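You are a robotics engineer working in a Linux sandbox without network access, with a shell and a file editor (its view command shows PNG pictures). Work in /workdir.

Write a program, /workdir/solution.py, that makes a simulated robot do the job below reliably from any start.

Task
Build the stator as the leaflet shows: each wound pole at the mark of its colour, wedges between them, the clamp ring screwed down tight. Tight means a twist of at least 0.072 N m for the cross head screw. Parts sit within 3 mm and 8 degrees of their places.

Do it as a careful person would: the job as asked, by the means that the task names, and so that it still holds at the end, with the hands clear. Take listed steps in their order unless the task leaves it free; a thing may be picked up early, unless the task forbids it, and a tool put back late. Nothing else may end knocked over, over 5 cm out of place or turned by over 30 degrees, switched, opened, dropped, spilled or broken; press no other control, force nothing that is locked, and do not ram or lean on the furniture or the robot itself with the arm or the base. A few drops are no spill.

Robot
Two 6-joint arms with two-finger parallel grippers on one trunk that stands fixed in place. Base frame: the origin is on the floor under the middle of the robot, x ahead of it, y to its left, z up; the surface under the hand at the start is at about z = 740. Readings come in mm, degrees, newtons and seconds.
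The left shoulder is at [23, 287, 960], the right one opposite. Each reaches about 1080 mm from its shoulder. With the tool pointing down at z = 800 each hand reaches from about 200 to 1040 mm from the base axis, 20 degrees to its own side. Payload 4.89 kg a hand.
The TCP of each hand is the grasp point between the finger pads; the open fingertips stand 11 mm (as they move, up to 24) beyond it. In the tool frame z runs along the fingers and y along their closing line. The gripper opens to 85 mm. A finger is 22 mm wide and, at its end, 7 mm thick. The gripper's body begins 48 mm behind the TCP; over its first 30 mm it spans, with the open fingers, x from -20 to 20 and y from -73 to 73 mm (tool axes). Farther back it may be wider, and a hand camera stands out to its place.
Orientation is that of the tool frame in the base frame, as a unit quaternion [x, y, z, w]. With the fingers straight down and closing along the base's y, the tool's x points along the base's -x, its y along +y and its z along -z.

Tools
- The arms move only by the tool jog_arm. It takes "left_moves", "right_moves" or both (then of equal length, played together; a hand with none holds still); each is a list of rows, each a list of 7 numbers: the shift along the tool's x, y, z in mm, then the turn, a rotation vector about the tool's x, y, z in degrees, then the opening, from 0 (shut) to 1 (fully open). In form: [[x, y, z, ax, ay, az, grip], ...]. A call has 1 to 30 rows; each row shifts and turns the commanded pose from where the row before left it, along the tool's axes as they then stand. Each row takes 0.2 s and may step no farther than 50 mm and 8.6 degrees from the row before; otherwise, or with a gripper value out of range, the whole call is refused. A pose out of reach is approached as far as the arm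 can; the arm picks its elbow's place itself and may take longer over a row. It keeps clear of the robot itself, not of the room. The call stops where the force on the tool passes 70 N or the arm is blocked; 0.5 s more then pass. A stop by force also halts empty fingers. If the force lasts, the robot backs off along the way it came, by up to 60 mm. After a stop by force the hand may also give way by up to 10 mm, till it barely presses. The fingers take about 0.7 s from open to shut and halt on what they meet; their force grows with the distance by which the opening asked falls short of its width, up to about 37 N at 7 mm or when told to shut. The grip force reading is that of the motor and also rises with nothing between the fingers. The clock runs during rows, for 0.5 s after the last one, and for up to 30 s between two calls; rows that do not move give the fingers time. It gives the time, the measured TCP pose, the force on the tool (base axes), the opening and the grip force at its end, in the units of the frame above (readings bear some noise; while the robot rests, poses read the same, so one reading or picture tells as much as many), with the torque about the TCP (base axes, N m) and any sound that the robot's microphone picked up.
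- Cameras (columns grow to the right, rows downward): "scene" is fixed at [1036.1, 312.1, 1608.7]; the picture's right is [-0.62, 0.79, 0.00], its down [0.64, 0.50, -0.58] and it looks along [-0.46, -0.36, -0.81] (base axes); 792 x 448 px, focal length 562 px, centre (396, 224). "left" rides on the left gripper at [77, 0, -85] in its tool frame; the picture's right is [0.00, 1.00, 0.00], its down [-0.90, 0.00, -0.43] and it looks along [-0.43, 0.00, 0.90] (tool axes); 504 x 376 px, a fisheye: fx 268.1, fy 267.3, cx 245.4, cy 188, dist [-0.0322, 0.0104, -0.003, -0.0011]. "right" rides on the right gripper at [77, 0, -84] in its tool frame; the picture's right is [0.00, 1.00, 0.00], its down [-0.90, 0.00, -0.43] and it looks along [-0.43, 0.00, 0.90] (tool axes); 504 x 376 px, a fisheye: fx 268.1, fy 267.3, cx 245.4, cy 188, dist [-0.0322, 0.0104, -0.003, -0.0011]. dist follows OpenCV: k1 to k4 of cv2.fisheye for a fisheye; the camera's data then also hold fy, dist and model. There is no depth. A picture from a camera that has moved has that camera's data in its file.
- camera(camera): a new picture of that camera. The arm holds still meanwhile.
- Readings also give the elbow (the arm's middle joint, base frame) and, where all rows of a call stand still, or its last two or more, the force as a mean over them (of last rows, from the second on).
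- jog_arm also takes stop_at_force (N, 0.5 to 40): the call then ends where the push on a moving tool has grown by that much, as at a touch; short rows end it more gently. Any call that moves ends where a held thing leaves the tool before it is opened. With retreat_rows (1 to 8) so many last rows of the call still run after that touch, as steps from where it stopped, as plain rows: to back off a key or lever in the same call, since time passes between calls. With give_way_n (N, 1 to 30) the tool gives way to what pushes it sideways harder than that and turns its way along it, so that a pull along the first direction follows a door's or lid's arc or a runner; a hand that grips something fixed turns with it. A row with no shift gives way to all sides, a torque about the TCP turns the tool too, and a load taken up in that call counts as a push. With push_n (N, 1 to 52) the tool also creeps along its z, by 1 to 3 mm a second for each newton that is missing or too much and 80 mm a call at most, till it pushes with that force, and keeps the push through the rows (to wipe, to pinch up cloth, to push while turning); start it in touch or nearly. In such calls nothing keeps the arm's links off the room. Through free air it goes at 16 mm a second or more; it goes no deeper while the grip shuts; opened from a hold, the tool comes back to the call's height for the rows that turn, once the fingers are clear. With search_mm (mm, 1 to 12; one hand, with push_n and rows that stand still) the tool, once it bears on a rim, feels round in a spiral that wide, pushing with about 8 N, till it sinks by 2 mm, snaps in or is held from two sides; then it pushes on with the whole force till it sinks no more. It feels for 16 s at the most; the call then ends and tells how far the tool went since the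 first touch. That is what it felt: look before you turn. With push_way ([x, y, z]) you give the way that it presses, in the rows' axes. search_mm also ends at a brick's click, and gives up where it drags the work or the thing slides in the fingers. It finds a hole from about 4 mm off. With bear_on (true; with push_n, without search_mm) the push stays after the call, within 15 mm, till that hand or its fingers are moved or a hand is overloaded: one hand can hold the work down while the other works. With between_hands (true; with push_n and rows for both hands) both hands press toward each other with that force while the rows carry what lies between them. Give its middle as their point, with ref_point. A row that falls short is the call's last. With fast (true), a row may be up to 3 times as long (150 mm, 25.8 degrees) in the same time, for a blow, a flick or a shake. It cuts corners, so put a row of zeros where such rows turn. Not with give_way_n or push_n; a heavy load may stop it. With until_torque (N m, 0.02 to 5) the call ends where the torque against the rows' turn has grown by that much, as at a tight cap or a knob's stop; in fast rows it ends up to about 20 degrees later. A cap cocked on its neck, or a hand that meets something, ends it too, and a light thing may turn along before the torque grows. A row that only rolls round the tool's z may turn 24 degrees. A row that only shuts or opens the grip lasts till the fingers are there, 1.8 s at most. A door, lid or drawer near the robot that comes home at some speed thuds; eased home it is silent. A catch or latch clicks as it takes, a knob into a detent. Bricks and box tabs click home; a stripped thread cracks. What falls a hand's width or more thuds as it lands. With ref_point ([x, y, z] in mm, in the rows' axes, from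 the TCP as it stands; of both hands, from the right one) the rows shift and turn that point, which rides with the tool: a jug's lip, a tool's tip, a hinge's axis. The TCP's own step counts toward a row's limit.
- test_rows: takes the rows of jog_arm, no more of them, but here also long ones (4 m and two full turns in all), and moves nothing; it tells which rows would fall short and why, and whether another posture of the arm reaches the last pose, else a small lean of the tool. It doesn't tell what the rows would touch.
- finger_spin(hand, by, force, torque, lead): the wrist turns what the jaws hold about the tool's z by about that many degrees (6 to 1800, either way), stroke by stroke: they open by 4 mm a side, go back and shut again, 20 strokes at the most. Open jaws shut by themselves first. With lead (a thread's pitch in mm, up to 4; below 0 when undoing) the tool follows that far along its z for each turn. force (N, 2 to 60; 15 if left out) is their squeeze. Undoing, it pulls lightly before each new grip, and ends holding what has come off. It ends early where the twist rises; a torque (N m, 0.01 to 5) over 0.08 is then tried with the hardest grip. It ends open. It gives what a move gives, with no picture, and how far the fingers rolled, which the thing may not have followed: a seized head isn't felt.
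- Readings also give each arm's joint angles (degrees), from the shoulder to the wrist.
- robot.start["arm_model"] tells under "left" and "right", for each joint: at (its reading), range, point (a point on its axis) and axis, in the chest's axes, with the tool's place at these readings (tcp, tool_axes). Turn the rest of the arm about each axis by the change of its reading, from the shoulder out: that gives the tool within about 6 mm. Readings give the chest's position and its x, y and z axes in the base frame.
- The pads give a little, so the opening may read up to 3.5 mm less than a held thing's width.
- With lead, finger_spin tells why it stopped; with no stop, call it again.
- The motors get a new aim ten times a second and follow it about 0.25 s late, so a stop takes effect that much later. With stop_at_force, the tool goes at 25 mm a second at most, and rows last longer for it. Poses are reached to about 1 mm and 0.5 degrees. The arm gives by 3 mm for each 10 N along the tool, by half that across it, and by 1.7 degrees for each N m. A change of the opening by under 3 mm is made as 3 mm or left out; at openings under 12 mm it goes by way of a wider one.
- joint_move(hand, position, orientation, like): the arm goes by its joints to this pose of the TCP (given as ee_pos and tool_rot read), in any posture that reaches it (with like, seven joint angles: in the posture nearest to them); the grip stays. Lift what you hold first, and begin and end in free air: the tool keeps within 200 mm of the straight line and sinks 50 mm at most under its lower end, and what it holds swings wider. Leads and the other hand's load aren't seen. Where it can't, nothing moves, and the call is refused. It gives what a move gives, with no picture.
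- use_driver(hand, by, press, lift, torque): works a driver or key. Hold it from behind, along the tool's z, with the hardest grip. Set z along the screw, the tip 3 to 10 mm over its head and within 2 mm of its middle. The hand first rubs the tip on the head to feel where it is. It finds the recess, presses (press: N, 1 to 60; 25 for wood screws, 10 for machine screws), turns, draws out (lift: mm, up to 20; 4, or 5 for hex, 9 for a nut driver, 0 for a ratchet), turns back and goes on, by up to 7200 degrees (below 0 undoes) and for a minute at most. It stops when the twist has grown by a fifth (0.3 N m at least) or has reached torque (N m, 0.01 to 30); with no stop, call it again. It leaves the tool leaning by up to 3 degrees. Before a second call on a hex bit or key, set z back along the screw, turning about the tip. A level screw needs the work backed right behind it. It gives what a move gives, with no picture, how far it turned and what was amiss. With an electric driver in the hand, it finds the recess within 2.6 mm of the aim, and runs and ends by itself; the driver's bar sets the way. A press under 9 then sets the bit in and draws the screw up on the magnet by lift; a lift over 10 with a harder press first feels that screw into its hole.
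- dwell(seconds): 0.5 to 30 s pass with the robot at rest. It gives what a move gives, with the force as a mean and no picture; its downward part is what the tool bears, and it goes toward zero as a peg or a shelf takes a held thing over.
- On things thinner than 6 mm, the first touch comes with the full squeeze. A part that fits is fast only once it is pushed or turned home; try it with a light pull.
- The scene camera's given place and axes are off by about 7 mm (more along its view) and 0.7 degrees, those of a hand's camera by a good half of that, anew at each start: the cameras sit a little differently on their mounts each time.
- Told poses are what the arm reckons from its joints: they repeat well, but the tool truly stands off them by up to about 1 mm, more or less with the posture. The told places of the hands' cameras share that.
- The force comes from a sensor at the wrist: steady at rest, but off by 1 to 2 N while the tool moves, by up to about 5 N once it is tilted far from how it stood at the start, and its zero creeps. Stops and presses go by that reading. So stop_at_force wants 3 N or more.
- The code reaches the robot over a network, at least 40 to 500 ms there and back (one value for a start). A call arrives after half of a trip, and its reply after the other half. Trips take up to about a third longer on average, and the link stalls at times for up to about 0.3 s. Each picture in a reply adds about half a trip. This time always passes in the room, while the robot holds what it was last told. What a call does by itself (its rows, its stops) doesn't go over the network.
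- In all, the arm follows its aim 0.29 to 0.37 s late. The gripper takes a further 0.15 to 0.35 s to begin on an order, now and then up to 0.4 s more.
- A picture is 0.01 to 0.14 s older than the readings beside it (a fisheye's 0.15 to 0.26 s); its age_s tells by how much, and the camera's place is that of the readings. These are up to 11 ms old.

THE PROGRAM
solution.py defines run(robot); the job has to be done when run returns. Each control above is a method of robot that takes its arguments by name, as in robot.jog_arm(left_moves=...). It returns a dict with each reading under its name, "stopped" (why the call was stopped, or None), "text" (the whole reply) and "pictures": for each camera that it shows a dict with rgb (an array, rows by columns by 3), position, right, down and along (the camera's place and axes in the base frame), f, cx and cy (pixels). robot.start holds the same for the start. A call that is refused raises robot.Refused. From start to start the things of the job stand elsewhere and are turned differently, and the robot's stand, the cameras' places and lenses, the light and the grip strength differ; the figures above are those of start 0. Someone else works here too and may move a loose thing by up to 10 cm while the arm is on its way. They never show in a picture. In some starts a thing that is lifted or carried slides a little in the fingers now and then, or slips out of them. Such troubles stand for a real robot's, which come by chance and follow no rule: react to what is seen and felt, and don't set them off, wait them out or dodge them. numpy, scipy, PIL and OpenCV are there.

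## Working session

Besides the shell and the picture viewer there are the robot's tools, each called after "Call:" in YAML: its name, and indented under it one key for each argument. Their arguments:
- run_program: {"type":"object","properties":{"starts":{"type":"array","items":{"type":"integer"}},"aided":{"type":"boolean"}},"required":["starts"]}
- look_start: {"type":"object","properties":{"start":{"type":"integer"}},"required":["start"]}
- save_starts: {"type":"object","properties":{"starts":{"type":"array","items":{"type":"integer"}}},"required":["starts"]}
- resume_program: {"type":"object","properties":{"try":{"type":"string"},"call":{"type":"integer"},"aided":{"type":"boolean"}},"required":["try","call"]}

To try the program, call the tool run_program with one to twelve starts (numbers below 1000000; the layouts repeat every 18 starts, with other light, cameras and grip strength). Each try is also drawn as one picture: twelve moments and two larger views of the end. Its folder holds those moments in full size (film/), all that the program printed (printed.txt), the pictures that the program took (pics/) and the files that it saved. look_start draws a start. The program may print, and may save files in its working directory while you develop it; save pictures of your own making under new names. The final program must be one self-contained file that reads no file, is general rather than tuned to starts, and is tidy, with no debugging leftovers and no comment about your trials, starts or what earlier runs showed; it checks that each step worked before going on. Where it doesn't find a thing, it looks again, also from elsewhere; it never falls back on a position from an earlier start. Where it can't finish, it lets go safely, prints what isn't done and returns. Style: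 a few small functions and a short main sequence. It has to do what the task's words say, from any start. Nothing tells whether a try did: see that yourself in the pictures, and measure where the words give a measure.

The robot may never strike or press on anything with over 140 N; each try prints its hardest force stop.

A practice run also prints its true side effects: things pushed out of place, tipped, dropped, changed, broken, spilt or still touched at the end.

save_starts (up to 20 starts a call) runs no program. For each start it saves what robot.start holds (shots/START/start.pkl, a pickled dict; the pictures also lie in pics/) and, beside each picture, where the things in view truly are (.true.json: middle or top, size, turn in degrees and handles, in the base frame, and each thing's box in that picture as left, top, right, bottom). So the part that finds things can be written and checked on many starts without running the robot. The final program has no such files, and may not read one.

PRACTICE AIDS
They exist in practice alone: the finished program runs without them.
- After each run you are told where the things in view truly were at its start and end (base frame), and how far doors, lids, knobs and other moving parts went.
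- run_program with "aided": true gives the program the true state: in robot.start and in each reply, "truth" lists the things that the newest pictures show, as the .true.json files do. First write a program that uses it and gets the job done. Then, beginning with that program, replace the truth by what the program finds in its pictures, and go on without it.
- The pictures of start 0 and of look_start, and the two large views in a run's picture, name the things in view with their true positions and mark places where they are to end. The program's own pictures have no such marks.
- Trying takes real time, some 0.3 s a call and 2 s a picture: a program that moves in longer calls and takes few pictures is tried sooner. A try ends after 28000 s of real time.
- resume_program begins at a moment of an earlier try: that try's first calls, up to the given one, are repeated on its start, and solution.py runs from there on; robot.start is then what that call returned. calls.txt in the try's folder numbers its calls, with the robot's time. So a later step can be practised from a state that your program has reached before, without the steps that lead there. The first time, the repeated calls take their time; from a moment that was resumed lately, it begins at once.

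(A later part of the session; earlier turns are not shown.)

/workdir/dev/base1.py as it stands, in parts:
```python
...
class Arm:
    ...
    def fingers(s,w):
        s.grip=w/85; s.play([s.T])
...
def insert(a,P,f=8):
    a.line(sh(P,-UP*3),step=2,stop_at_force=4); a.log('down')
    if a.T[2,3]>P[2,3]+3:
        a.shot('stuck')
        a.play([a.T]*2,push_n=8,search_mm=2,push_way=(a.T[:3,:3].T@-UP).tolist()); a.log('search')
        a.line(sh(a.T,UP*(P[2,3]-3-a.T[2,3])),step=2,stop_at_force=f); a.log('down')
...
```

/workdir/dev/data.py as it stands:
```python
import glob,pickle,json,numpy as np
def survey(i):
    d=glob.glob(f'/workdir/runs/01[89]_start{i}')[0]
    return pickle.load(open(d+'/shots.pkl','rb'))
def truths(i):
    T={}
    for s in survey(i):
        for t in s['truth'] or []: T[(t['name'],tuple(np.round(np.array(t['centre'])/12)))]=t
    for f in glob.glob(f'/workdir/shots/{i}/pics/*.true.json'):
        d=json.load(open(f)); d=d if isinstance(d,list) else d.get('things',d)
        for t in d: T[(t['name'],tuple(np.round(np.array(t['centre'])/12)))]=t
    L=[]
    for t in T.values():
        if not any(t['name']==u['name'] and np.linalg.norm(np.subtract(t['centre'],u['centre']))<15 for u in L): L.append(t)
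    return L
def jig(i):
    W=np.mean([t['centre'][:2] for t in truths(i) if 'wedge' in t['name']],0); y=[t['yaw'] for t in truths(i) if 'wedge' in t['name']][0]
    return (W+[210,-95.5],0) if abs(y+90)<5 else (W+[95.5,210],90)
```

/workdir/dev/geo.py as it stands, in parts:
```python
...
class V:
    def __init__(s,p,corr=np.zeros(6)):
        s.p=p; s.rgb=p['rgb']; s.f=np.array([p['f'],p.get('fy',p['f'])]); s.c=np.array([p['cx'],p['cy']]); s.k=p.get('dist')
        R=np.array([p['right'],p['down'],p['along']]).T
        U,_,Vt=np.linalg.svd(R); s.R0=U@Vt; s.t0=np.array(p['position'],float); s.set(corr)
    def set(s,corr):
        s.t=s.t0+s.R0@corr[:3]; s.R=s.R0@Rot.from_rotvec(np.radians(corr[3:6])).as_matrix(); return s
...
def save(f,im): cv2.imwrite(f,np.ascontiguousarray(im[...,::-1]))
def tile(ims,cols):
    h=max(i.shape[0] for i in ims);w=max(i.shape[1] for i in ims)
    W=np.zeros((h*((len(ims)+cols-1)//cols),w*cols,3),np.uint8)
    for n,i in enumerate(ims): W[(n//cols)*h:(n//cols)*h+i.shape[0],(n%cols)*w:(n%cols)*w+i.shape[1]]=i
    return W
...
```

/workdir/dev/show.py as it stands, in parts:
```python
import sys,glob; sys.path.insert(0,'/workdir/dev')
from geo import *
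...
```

View /tmp/a.png

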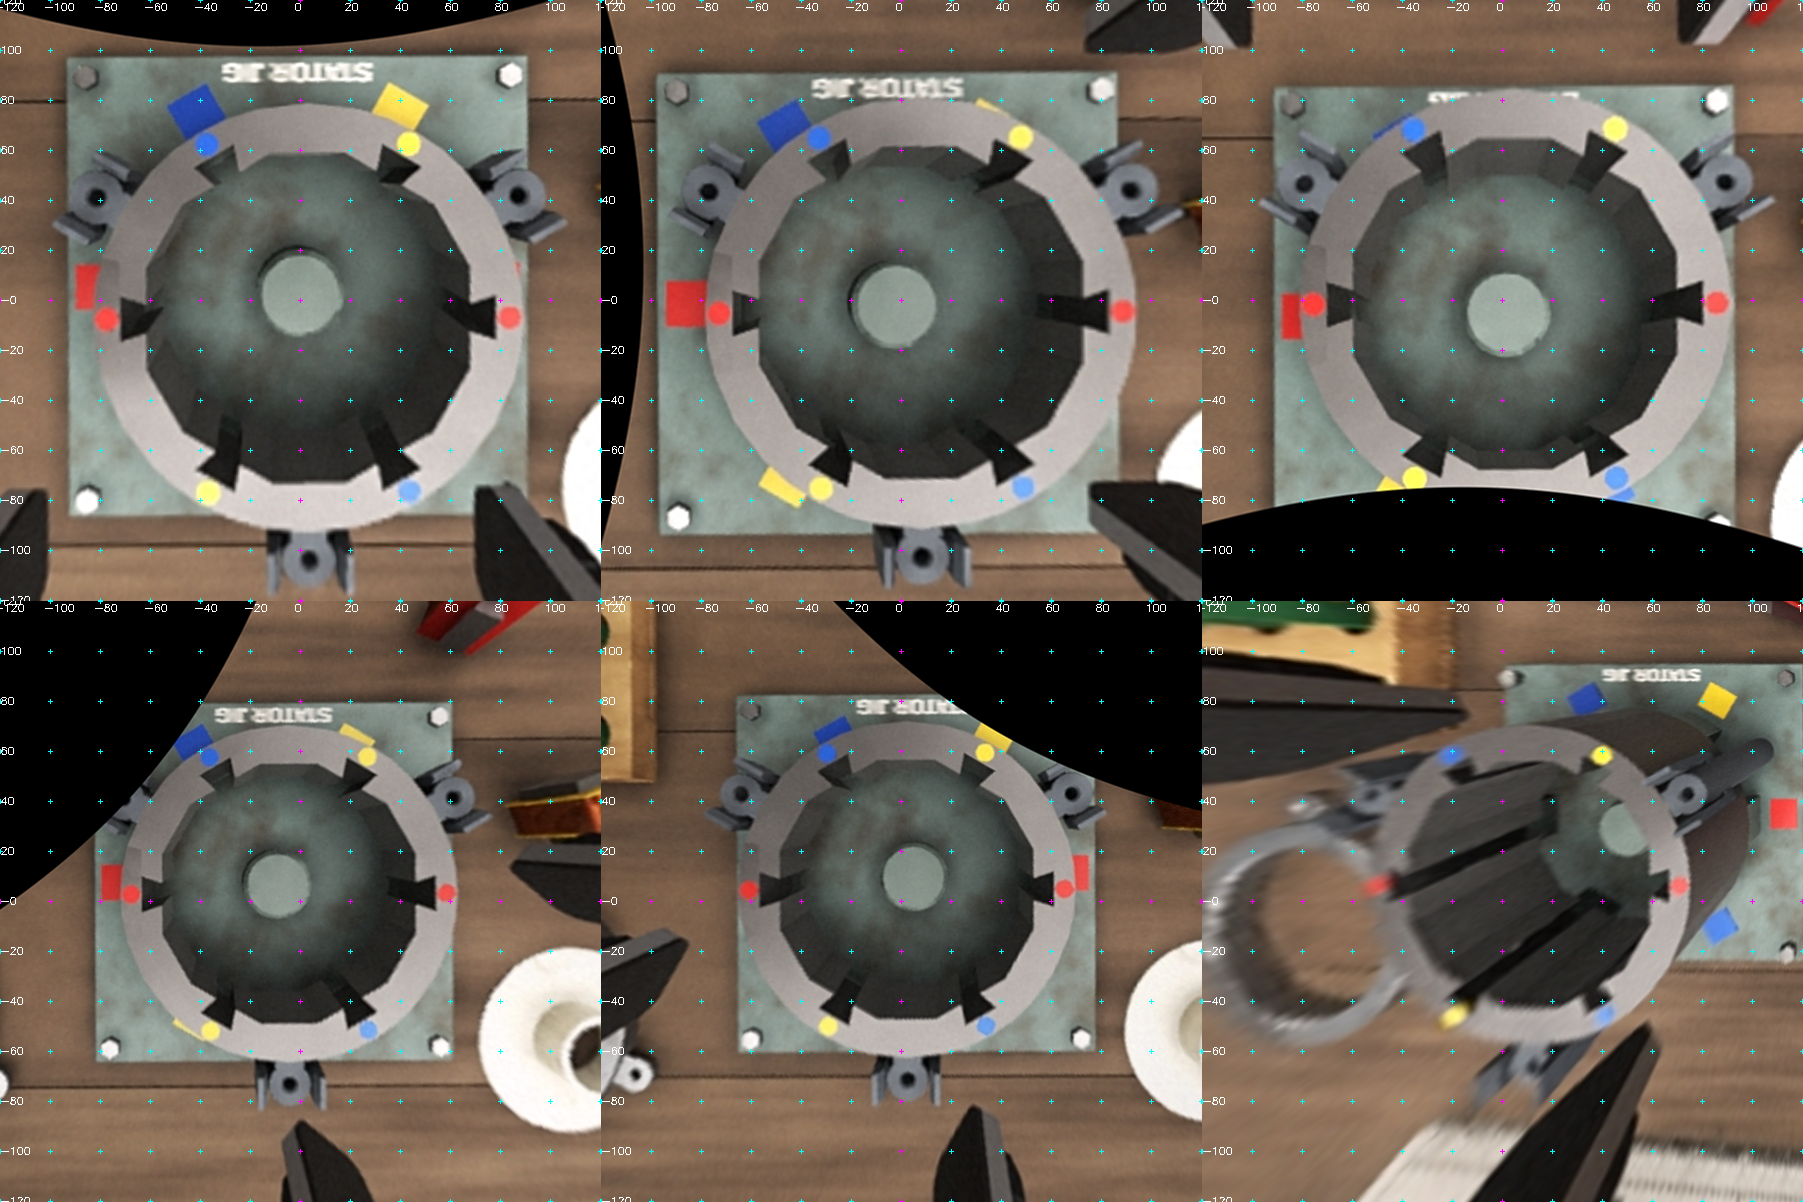

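```bash
mkdir -p /workdir/dev/src; cd /workdir/dev; cat > src/10_geometry.py <<'E'
"""Builds the six pole stator in its jig: disc, poles, wedges, clamp ring and screws.

Things are found by fitting models of their edges and colours to the hand cameras'
pictures. Lengths are in mm and angles in degrees; a pose is a 4 x 4 matrix.
"""
from itertools import product

import cv2
import numpy as np
from numpy.linalg import inv, norm
from scipy.optimize import least_squares
from scipy.spatial.transform import Rotation

TABLE = 740.0
UP = np.array([0.0, 0.0, 1.0])


class Failure(Exception):
    """A step did not work."""


# ------------------------------------------------------------------ poses

def pose(place=(0, 0, 0), yaw=0.0, pitch=0.0, roll=0.0):
    T = np.eye(4)
    T[:3, :3] = Rotation.from_euler("ZYX", [yaw, pitch, roll], degrees=True).as_matrix()
    T[:3, 3] = place
    return T


def nudges(steps):
    """Poses from rows of a shift and a rotation vector."""
    steps = np.asarray(steps, float)
    T = np.zeros(steps.shape[:-1] + (4, 4)) + np.eye(4)
    T[..., :3, :3] = Rotation.from_rotvec(steps[..., 3:], degrees=True).as_matrix()
    T[..., :3, 3] = steps[..., :3]
    return T


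def step_between(A, B):
    """The shift and rotation vector that lead from A to B, in A's axes."""
    D = inv(A) @ B
    return np.r_[D[:3, 3], Rotation.from_matrix(D[:3, :3]).as_rotvec(degrees=True)]


def moved(T, shift):
    return pose(shift) @ T


def place(T):
    return T[:3, 3]


def apply(T, points):
    return np.asarray(points, float) @ np.swapaxes(T[..., :3, :3], -1, -2) + (
        T[..., None, :3, 3] if T.ndim > 2 else T[:3, 3])


def polar(radius, angle, z=0.0):
    return np.array([radius * np.cos(np.radians(angle)), radius * np.sin(np.radians(angle)), z])


def unit(v):
    return v / (norm(v, axis=-1, keepdims=True) + 1e-9)


def gap(a, b):
    """The distance between two points as seen from above."""
    return norm(np.asarray(a)[..., :2] - np.asarray(b)[..., :2], axis=-1)

E
cat > src/20_shapes.py <<'E'

# ------------------------------------------------------------------ shapes

# hue, its spread, least and most saturation
COLOURS = {"red": (2, 12, 0.48, 2), "yellow": (50, 11, 0.45, 2), "blue": (226, 22, 0.33, 2),
           "green": (135, 30, 0.3, 2), "wood": (27, 13, 0.23, 0.72), "pine": (33, 11, 0.4, 0.75),
           "grey": (0, 999, -1, 0.23)}


def circle(radius, centre=(0, 0), sides=24):
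    return np.array([polar(radius, a)[:2] + centre[:2] for a in np.arange(sides) * 360 / sides])


def rectangle(x0, x1, half):
    return np.array([(x0, -half), (x1, -half), (x1, half), (x0, half)], float)


def turned(outline, angle):
    return np.asarray(outline, float) @ pose(yaw=angle)[:2, :2].T


def along(a, b, spacing):
    n = max(1, round(norm(b - a) / spacing))
    return a + np.outer((np.arange(n) + 0.5) / n, b - a)


class Shape:
    """How a thing looks: points on its edges, coloured spots, and boxes that hide them."""

    def __init__(self, spacing):
        self.spacing = spacing
        self.edges = np.zeros((0, 13))  # point, direction, the two faces' normals, smooth
        self.spots = np.zeros((0, 7))  # point, normal, colour
        self.boxes = np.zeros((0, 2, 3))

    def edge(self, a, b, face, other, smooth=False):
        rows = [np.r_[p, unit(b - a), face, other, smooth] for p in along(a, b, self.spacing)]
        self.edges = np.vstack([self.edges, *rows])

    def spot(self, points, normal, colour):
        if colour:
            rows = [np.r_[p, normal, list(COLOURS).index(colour)] for p in points]
            self.spots = np.vstack([self.spots, *rows])
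        return self

    def paint(self, outline, z, colour=None):
        """A flat outline that runs anticlockwise round its colour."""
        corners = np.c_[outline, np.full(len(outline), z)]
        for a, b in zip(corners, np.roll(corners, -1, 0)):
            self.edge(a, b, UP, UP)
            self.spot(along(a, b, 2 * self.spacing) + 2 * np.cross(UP, unit(b - a)), UP, colour)
        return self

    def prism(self, outline, low, high, colour=None, hides=False):
        """An upright prism; a clockwise outline makes a hole."""
        feet, rise = np.c_[outline, np.full(len(outline), low)], UP * (high - low)
        sides = np.cross(unit(np.roll(feet, -1, 0) - feet), UP)
        for a, b, side, last in zip(feet, np.roll(feet, -1, 0), sides, np.roll(sides, 1, 0)):
            self.edge(a + rise, b + rise, side, UP)
            self.edge(a, b, side, -UP)
            if high - low > 4:
                self.edge(a, a + rise, side, last, side @ last > 0.85)
            for p in along(a, b, 2 * self.spacing):
                self.spot([p + rise - 2 * side], UP, colour).spot([p - 2 * side], -UP, colour)
                if high - low > 10:
                    self.spot(along(p, p + rise, 2 * self.spacing), side, colour)
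        if hides:
            self.boxes = np.vstack([self.boxes, [[feet.min(0) + 0.3, feet.max(0) + rise - 0.3]]])
        return self


POLE_ANGLES = {"red": (0, 180), "yellow": (60, 240), "blue": (120, 300)}
LUG_ANGLES, LUG_RADIUS, RIM = (30, 150, 270), 76.0, 48.0


def jig_shape():
    shape = Shape(5).paint(circle(67, sides=72), RIM).paint(rectangle(-92, 92, 92), 8)
    slot = [(50.5, -13.5), (50.5, -4.5), (58.5, -7), (58.5, 7), (50.5, 4.5), (50.5, 13.5)]
    shape.paint(np.vstack([turned(slot, a) for a in range(0, 360, 60)]), RIM)
    for colour, angles in POLE_ANGLES.items():
        for a in angles:
            shape.paint(circle(3.5, polar(62.8, a), 10), RIM, colour)
            shape.paint(turned(rectangle(73, 90, 8.5), a), 8, colour)
    for a in LUG_ANGLES:
        shape.paint(circle(8, polar(LUG_RADIUS, a), 12), RIM)
        shape.paint(circle(2.3, polar(LUG_RADIUS, a), 8), RIM)
    shape.boxes = np.array([[(-x, -y, 9), (x, y, RIM - 1)] for x, y in ((62, 25), (47, 47), (25, 62))])
    return shape


def disc_shape():
    shape = Shape(6).prism(circle(48.5, sides=48), 0, 2, "grey").prism(circle(20.3), 2, 18, "grey")
    return shape.paint(circle(17), 18)


def pole_shape(colour):
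    shape = Shape(3.5).prism(rectangle(-6, 6, 8), 43.5, 56.5, colour, True)
    shape.prism(rectangle(-9, -7.5, 16), 0, 43.5, colour).prism(rectangle(7.8, 9.3, 16), 0, 43.5, colour)
    shape.boxes = np.vstack([shape.boxes, [[(-8.7, -15, 1), (9, 15, 42.5)]]])
    shape.prism(rectangle(-14.5, -9, 11.7), 8, 38, "grey", True)
    return shape.prism([(9.3, -4.1), (17.2, -6.5), (17.2, 6.5), (9.3, 4.1)], 8, 38, "grey", True)


def wedge_shape():
    return Shape(3).prism([(-7, 2), (-7, -2), (7, -10.25), (7, 10.25)], 14, 55, "green")


def ring_shape():
    shape = Shape(6).prism(circle(66.5, sides=60), 0, 10, "grey").prism(circle(53, sides=48)[::-1], 0, 10, "grey")
    for a in LUG_ANGLES:
        shape.paint(circle(8.25, polar(LUG_RADIUS, a), 16), 10, "grey")
        shape.paint(circle(3.2, polar(LUG_RADIUS, a), 10), 10)
    return shape


def screw_shape():
    shape = Shape(1.5).prism(circle(4.25, sides=16), 15, 18).prism(circle(2.4, sides=16), 5, 15)
    return shape.spot([(0, 0, 18)], UP, "grey")


def driver_shape():
    shape = Shape(8).prism(circle(16), 150, 190).prism(circle(15.5), 185, 200, "red")
    return shape.prism(circle(3, sides=16), 55, 95)

E
cat > src/30_vision.py <<'E'

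# ------------------------------------------------------------------ seeing

def finger_length(width):
    """How far the fingertips stand beyond the TCP at this opening."""
    return np.sqrt(57.5 ** 2 - (37 - (85.4 - width) / 2) ** 2) - 33


def hand_boxes(width):
    """The fingers and the gripper's body as boxes in the tool frame."""
    end, half = finger_length(width), width / 2
    finger = [[(-11, half, end - 37), (11, half + 8, end)], [(-11, half, end - 37), (11, half + 13, end - 20)],
              [(-14, half, -36), (14, half + 22, -14)], [(-18, half, -50), (18, half + 38, -26)]]
    mirrored = [[(a[0], -b[1], a[2]), (b[0], -a[1], b[2])] for a, b in finger]
    return np.array(finger + mirrored + [[(-20, -73, -100), (20, 73, -44)]])


def hidden(points, eye, boxes):
    """Whether a box lies between each point and the eye."""
    ends = (boxes[:, :, None] - points) / (eye - points + 1e-9)
    enter, leave = ends.min(1).max(-1), ends.max(1).min(-1)
    return ((enter < leave) & (leave > 0) & (enter < 1)).any(0)


def edge_field(rgb):
    """Edge directions as doubled angles, their strength scaled by the contrast around."""
    image = cv2.resize(rgb, None, fx=2, fy=2, interpolation=cv2.INTER_CUBIC).astype(np.float32)
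    image = cv2.GaussianBlur(image * (100 / np.median(image[:400])), (0, 0), 1.0)
    gx, gy = cv2.Sobel(image, -1, 1, 0), cv2.Sobel(image, -1, 0, 1)
    xx, xy, yy = (gx * gx).sum(2), (gx * gy).sum(2), (gy * gy).sum(2)
    strength = np.sqrt(xx + yy) + 1e-3
    scale = strength * (1.5 * cv2.GaussianBlur(strength, (0, 0), 3) + 30)
    return np.dstack([(yy - xx) / scale, -2 * xy / scale])


def colour_maps(rgb):
    image = cv2.GaussianBlur(rgb.astype(np.float32), (0, 0), 0.6)
    hue, saturation, value = cv2.split(cv2.cvtColor(image + 1, cv2.COLOR_RGB2HSV))
    maps = []
    for middle, spread, least, most in COLOURS.values():
        inside = np.minimum((spread - abs((hue - middle + 180) % 360 - 180)) / 6,
                            np.minimum(saturation - least, most - saturation) / 0.1)
        maps.append(np.clip(inside + 0.5, 0, 1) * np.clip(value / 10 - 1, 0, 1))
    return maps


def sample(image, pixels):
    return cv2.remap(image, pixels.astype(np.float32), None, cv2.INTER_LINEAR)


class View:
    """A picture from a hand's camera."""

    def __init__(self, picture, arm):
        self.arm, self.tool, self.boxes = arm, arm.pose, hand_boxes(arm.width)
        self.told = pose(picture["position"])
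        axes = np.array([picture["right"], picture["down"], picture["along"]]).T
        self.told[:3, :3] = Rotation.from_matrix(axes).as_matrix()
        self.focal = np.array([picture["f"], picture["fy"]], np.float32)
        self.centre = np.array([picture["cx"], picture["cy"]], np.float32)
        self.bend = np.array([*picture["dist"][::-1], 1], np.float32)
        self.size = np.array(picture["rgb"].shape[1::-1])
        self.field, self.colours = edge_field(picture["rgb"]), colour_maps(picture["rgb"])

    @property
    def camera(self):
        return self.told @ self.arm.mount

    def pixels(self, points, T=np.eye(4)):
        q = apply(inv(self.camera) @ T, points).astype(np.float32)
        off = np.hypot(q[..., 0], q[..., 1]) + 1e-6
        angle = np.arctan2(off, q[..., 2])
        return q[..., :2] * (angle * np.polyval(self.bend, angle ** 2) / off)[..., None] * self.focal + self.centre

    def shows(self, points):
        """Whether the points lie in the picture and clear of the fingers."""
        pixels, to_tool = self.pixels(points), inv(self.tool)
        inside = ((pixels > 3) & (pixels < self.size - 4)).all(-1) & (norm(pixels - self.centre, axis=-1) < 255)
        return inside & ~hidden(apply(to_tool, points), apply(to_tool, place(self.camera)), self.boxes)

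    def scorer(self, shape, T):
        """A function that rates poses near T by the edges and the colours that show here."""
        eye, edges, spots = apply(inv(T), place(self.camera)), shape.edges, shape.spots
        front = [((eye - edges[:, :3]) * edges[:, k:k + 3]).sum(1) > 0 for k in (6, 9)]
        edges = edges[np.where(edges[:, 12], front[0] ^ front[1], front[0] | front[1])]
        spots = spots[(unit(eye - spots[:, :3]) * spots[:, 3:6]).sum(1) > 0.2]
        edges, spots = (rows[~hidden(rows[:, :3], eye, shape.boxes) & self.shows(apply(T, rows[:, :3]))]
                        for rows in (edges, spots))
        run = (self.pixels(edges[:, :3] + edges[:, 3:6], T) - self.pixels(edges[:, :3], T)) @ [1, 1j]
        weight = run ** 2 / (abs(run) + 1e-6)

        def rate(poses):
            sums = np.zeros((len(poses), 4)) + [0, abs(run).sum(), 0, len(spots)]
            if len(edges):
                field = sample(self.field, 2 * self.pixels(edges[:, :3], poses) + 0.5)
                sums[:, 0] = field[..., 0] @ weight.real + field[..., 1] @ weight.imag
            for colour in set(spots[:, 6]):
                pixels = self.pixels(spots[spots[:, 6] == colour, :3], poses)
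                sums[:, 2] += sample(self.colours[int(colour)], pixels).sum(1)
            return sums
        return rate


def rating(scorers, poses):
    edge, length, colour, count = sum(rate(poses) for rate in scorers).T
    return 0.7 * edge / (length + 20) + 0.3 * colour / (count + 1)


def nudged(T, steps):
    """T shifted along the base's axes and turned about them."""
    return pose(place(T)) @ nudges(steps) @ pose(-place(T)) @ T


def fit(shape, T, views, spans):
    """The pose within spans (x, y, z and turns about them) of T that suits the views best, and its rating."""
    pixel = min(norm(place(view.camera) - place(T)) / view.focal[0] for view in views)
    lever = np.radians(np.percentile(norm(shape.edges[:, :2], axis=1), 80))
    step = np.r_[[2 * pixel] * 3, [min(3 * pixel / lever, 15)] * 3] * (np.array(spans) > 0)
    grids = [np.arange(-(span // size), span // size + 1) * size if span else [0] for span, size in zip(spans, step)]
    shifts = np.array([(*shift, 0, 0, 0) for shift in product(*grids[:3])])
    starts = []
    for turn in product(*grids[3:]):
        guess = nudged(T, (0, 0, 0, *turn))
        scorers, poses = [view.scorer(shape, guess) for view in views], nudged(guess, shifts)
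        scores = rating(scorers, poses)
        starts.append((scores.max(), poses[scores.argmax()]))
    around = np.array(list(product(*[(-size, 0, size) if size else [0] for size in step])))
    results = []
    for _, best in sorted(starts, key=lambda start: -start[0])[:4]:
        scorers = [view.scorer(shape, best) for view in views]
        for scale in (0.5, 0.5, 0.25, 0.25, 0.12, 0.12, 0.06):
            poses = nudged(best, around * scale)
            scores = rating(scorers, poses)
            best = poses[scores.argmax()]
        results.append((best, scores.max()))
    return max(results, key=lambda result: result[1])


class Chart:
    """The colours that views show over the table, layer by layer, as seen from above."""
    CELL = 4.0

    def __init__(self, views):
        self.views, self.layers = views, {}
        self.grid = np.dstack(np.meshgrid(np.arange(250, 1150, self.CELL), np.arange(-600, 600, self.CELL)))

    def layer(self, height):
        if height not in self.layers:
            points = np.dstack([self.grid, np.full(self.grid.shape[:2], TABLE + height)])
            total, weights = 0, 1e-3
            for view in self.views:
                weight = view.shows(points.reshape(-1, 3)).reshape(points.shape[:2])
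                weight = weight * (400 / norm(points - place(view.camera), axis=-1)) ** 2
                pixels = view.pixels(points)
                total += np.array([sample(colour, pixels) for colour in view.colours]) * weight
                weights += weight
            self.layers[height] = dict(zip(COLOURS, total / weights))
        return self.layers[height]

    def share(self, colour, height, inner, outer):
        """The share of a colour in a ring round each cell; for "no" and a colour, what is left."""
        span = np.arange(-(outer // self.CELL), outer // self.CELL + 1) * self.CELL
        radius = np.hypot(*np.meshgrid(span, span))
        ring = ((radius >= inner) & (radius <= outer)).astype(float)
        share = cv2.filter2D(self.layer(height)[colour.split()[-1]], -1, ring / ring.sum())
        return np.clip(1 - 3 * share if colour.startswith("no ") else share, 0, 1)

    def peaks(self, signs, count, apart):
        """The places where all the signs of a thing come together most strongly."""
        votes, found = np.prod([self.share(*sign) for sign in signs], 0), []
        floor = 0.08 * votes.max()
        while len(found) < count and votes.max() > floor:
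            found.append(np.r_[self.grid.reshape(-1, 2)[votes.argmax()], TABLE])
            votes[gap(self.grid, found[-1]) < apart] = 0
        return found

E
cat > lib.py <<'E'
import glob,sys,types,time
sys.path.insert(0,'/workdir/dev')
from data import survey,truths,jig as truejig
from geo import save,tile
def load(upto='99'):
    src=''.join(open(f).read() for f in sorted(glob.glob('/workdir/dev/src/*.py')) if f.split('/')[-1][:2]<=upto)
    open('/tmp/sol_lib.py','w').write(src)
    sys.path.insert(0,'/tmp'); import sol_lib; return sol_lib
class FakeArm:
    def __init__(s):
        import numpy as np; s.mount=np.eye(4)
def views(S,shots,arms=None):
    arms=arms or {'left':FakeArm(),'right':FakeArm()}; out=[]
    for p in shots:
        a=arms[p['hand']]; a.pose=p['T']; a.width=p['width']; v=S.View(p,a); v.rgb=p['rgb']; v.p=p; out.append(v)
    return out
def overlay(S,v,shape,T,half=40,sc=4,text=''):
    import numpy as np,cv2
    rate=v.scorer(shape,T); cl={n:c.cell_contents for n,c in zip(rate.__code__.co_freevars,rate.__closure__)}
    c=v.pixels(shape.edges[:,:3].mean(0),T); c=np.round(c)
    M=np.array([[sc,0,-(c[0]-half)*sc],[0,sc,-(c[1]-half)*sc]],float)
    im=cv2.warpAffine(v.rgb,M,(2*half*sc,2*half*sc),flags=cv2.INTER_CUBIC)
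    im=np.clip(im*(100/np.median(v.rgb[:200])),0,255).astype(np.uint8)
    for u in v.pixels(cl['edges'][:,:3],T): cv2.circle(im,tuple(np.round(M@[*u,1]).astype(int).tolist()),1,(0,255,255),-1)
    cv2.putText(im,text,(3,14),0,0.5,(255,255,255)); return im
E
cat > /tmp/t1.py <<'E'
import sys; sys.path.insert(0,'/workdir/dev')
from lib import *
S=load('30'); from sol_lib import *
import pickle
sh=pickle.load(open('/workdir/runs/005_start1/shots.pkl','rb'))
V=views(S,sh); ims=[]
t=time.time(); J=jig_shape(); print(time.time()-t,len(J.edges),len(J.spots))
def go(i,shape,T,spans,half,sc):
    t=time.time(); R,s=fit(shape,T,[V[i]],spans); print(i,sh[i]['tag'],step_between(T,R).round(1),round(s,2),round(time.time()-t,2))
    ims.append(overlay(S,V[i],shape,R,half,sc,f'{s:.2f}'))
for i in (0,13): go(i,J,pose((660,-115,740)),(12,12,6,0,0,2),160,2)
go(12,disc_shape(),pose((818,-200,740)),(12,12,6,0,0,0),80,4)
P=pole_shape('yellow')
for i in (1,2,3,4): go(i,P,pose((743,95,740),-119)@pose((-1.2,0,0)),(12,12,0,0,0,180),64,5)
for i in (5,6): go(i,wedge_shape(),pose((500,6,744),-90),(12,12,0,0,0,180),64,5)
for i in (7,8): go(i,screw_shape(),pose((506,75,744)),(12,12,0,0,0,0),32,10)
go(10,ring_shape(),pose((453,-192,740)-polar(9,-24),-114),(12,12,6,0,0,60),160,2)
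save('/tmp/a.png',tile(ims,3))
E
python3 /tmp/t1.py
```

```text
Traceback (most recent call last):
  File "/tmp/t1.py", line 6, in <module>
    V=views(S,sh); ims=[]
  File "/workdir/dev/lib.py", line 15, in views
    a=arms[p['hand']]; a.pose=p['T']; a.width=p['width']; v=S.View(p,a); v.rgb=p['rgb']; v.p=p; out.append(v)
                              ~^^^^^
KeyError: 'T'
```

View /tmp/a.png

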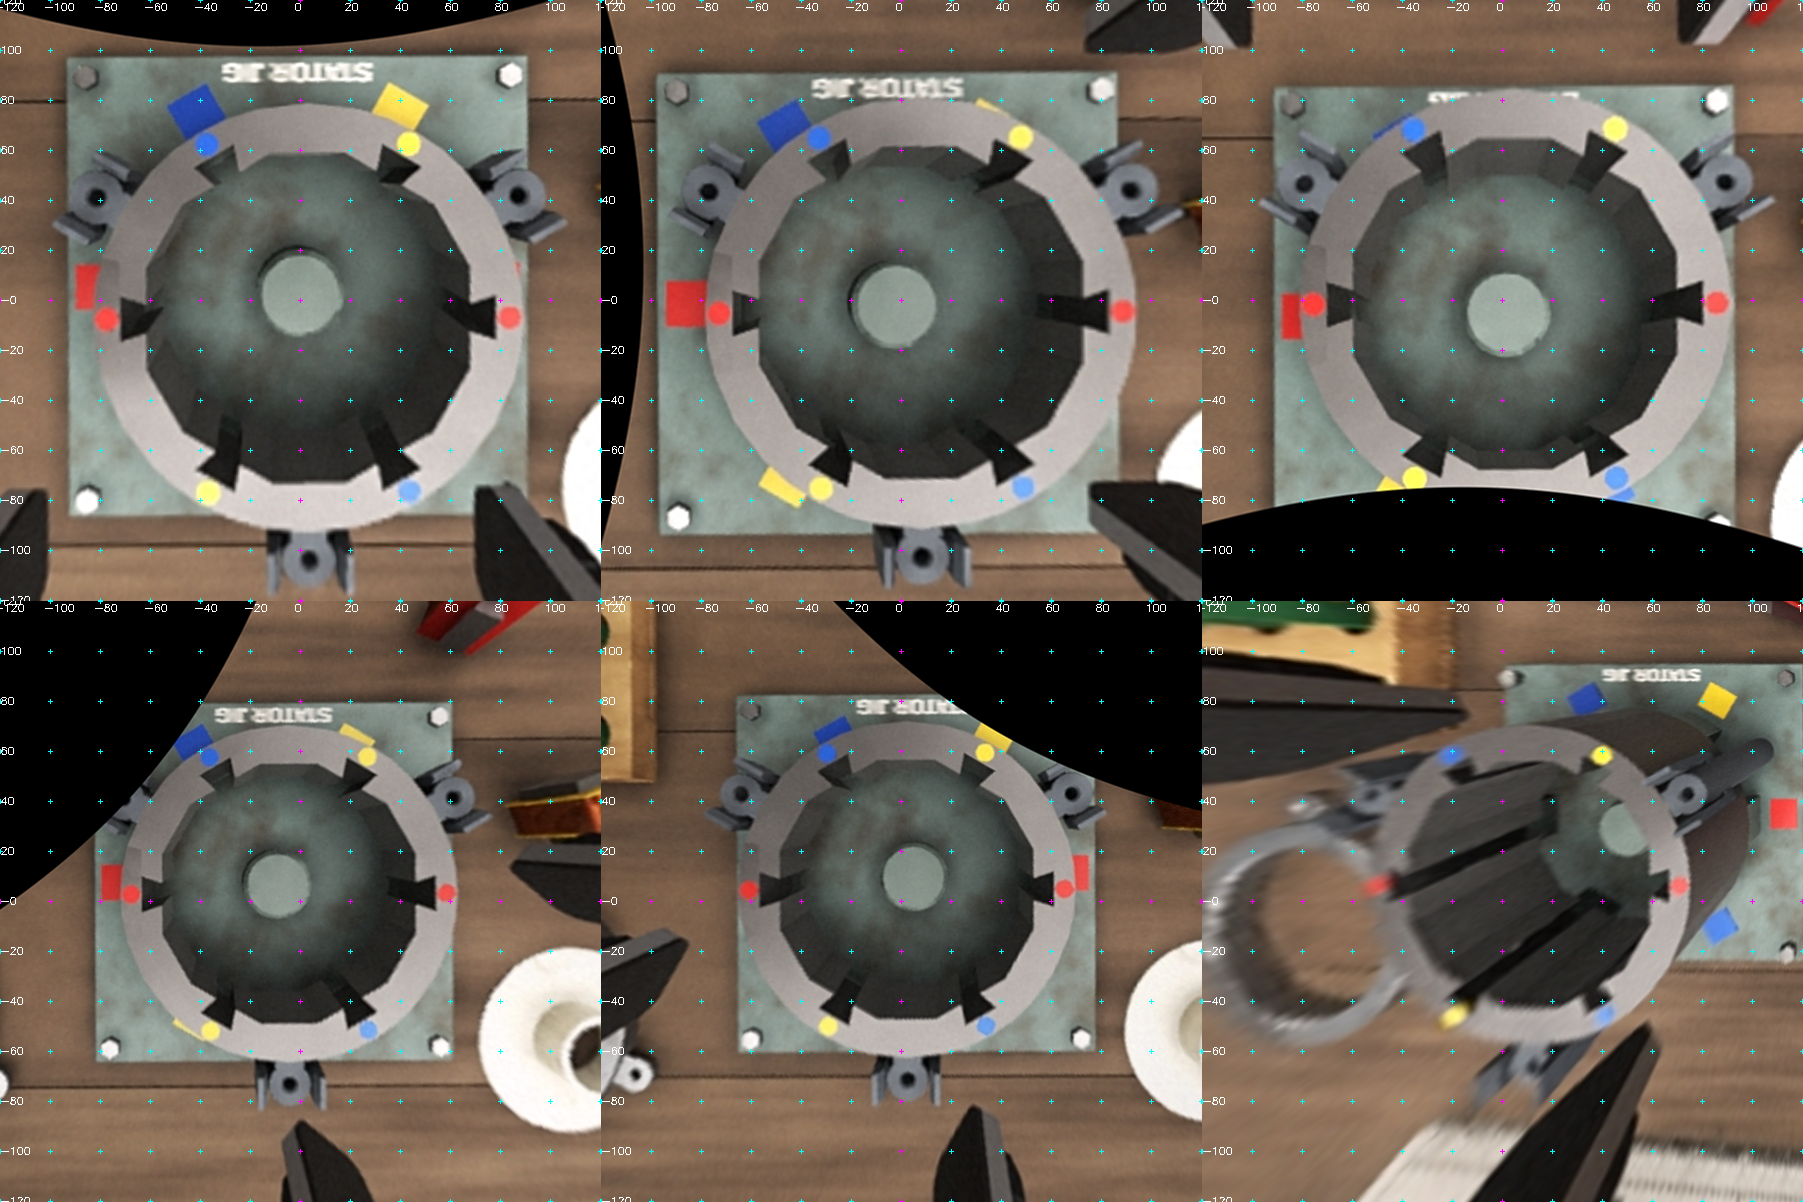

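```bash
cd /workdir/dev; python3 - <<'E'
import pickle
s=pickle.load(open('/workdir/runs/005_start1/shots.pkl','rb'))[0]; print({k:v for k,v in s.items() if k not in('rgb','truth')})
E
python3 - <<'E'
s=open('/workdir/dev/lib.py').read()
s=s.replace("""        a=arms[p['hand']]; a.pose=p['T']; a.width=p['width'];""","""        if 'T' not in p:
            import numpy as np
            R=np.array([p['right'],p['down'],p['along']]).T@np.array([[0,1,0],[-.903,0,-.43],[-.43,0,.903]]); T=np.eye(4); T[:3,:3]=R; T[:3,3]=p['position']-R@[77,0,-84.5]; p['T']=T; p['width']=85
        a=arms[p['hand']]; a.pose=p['T']; a.width=p['width'];""")
open('/workdir/dev/lib.py','w').write(s)
E
python3 /tmp/t1.py
```

```text
{'position': array([628.9, -90.3, 929.7]), 'right': array([ 0.6431,  0.7658, -0.0011]), 'down': array([ 0.6909, -0.5797,  0.4321]), 'along': array([ 0.3302, -0.2786, -0.9019]), 'f': 268.1, 'cx': 245.4, 'cy': 188.0, 'fy': 267.3, 'dist': array([-0.0322,  0.0104, -0.003 , -0.0011]), 'model': 'fisheye', 'age_s': 0.168, 'tag': 'housing', 'hand': 'left', 'ee': [688.4, -139.0, 845.1], 'q': [0.341, 0.94, -0.001, -0.001], 'joints': [32.5, 56.3, 0.0, 49.8, 106.0, 89.9, -7.5]}
0.020180940628051758 508 108
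0 housing [-4.6  3.2  0.4  0.   0.   0.2] 0.71 0.27
13 housing [2.2 4.9 0.3 0.  0.  0.3] 0.7 0.24
12 disc [-4.2  4.4 -1.9  0.   0.   0. ] 0.81 0.03
1 pole top [ 0.7 -5.8  0.   0.   0.  -0.3] 0.64 0.25
2 pole side [ 0.6 -8.1  0.   0.   0.  -0.3] 0.58 0.39
3 pole shoe [-9.1 -1.   0.   0.   0.  -0.3] 0.5 0.4
4 pole dove [ 7.5 -0.1  0.   0.   0.   0.3] 0.62 0.33
5 wedge top [ 1.2 -5.9  0.   0.   0.  -0.5] 0.65 0.05
6 wedge side [-8.7 -1.1  0.   0.   0.   0.5] 0.64 0.13
7 screw top [0.1 5.7 0.  0.  0.  0. ] 0.46 0.0
8 screw side [-0.8  9.2  0.   0.   0.   0. ] 0.35 0.0
10 ring side [-7.2 -1.3 -1.8  0.   0.  57.8] 0.7 4.37
```

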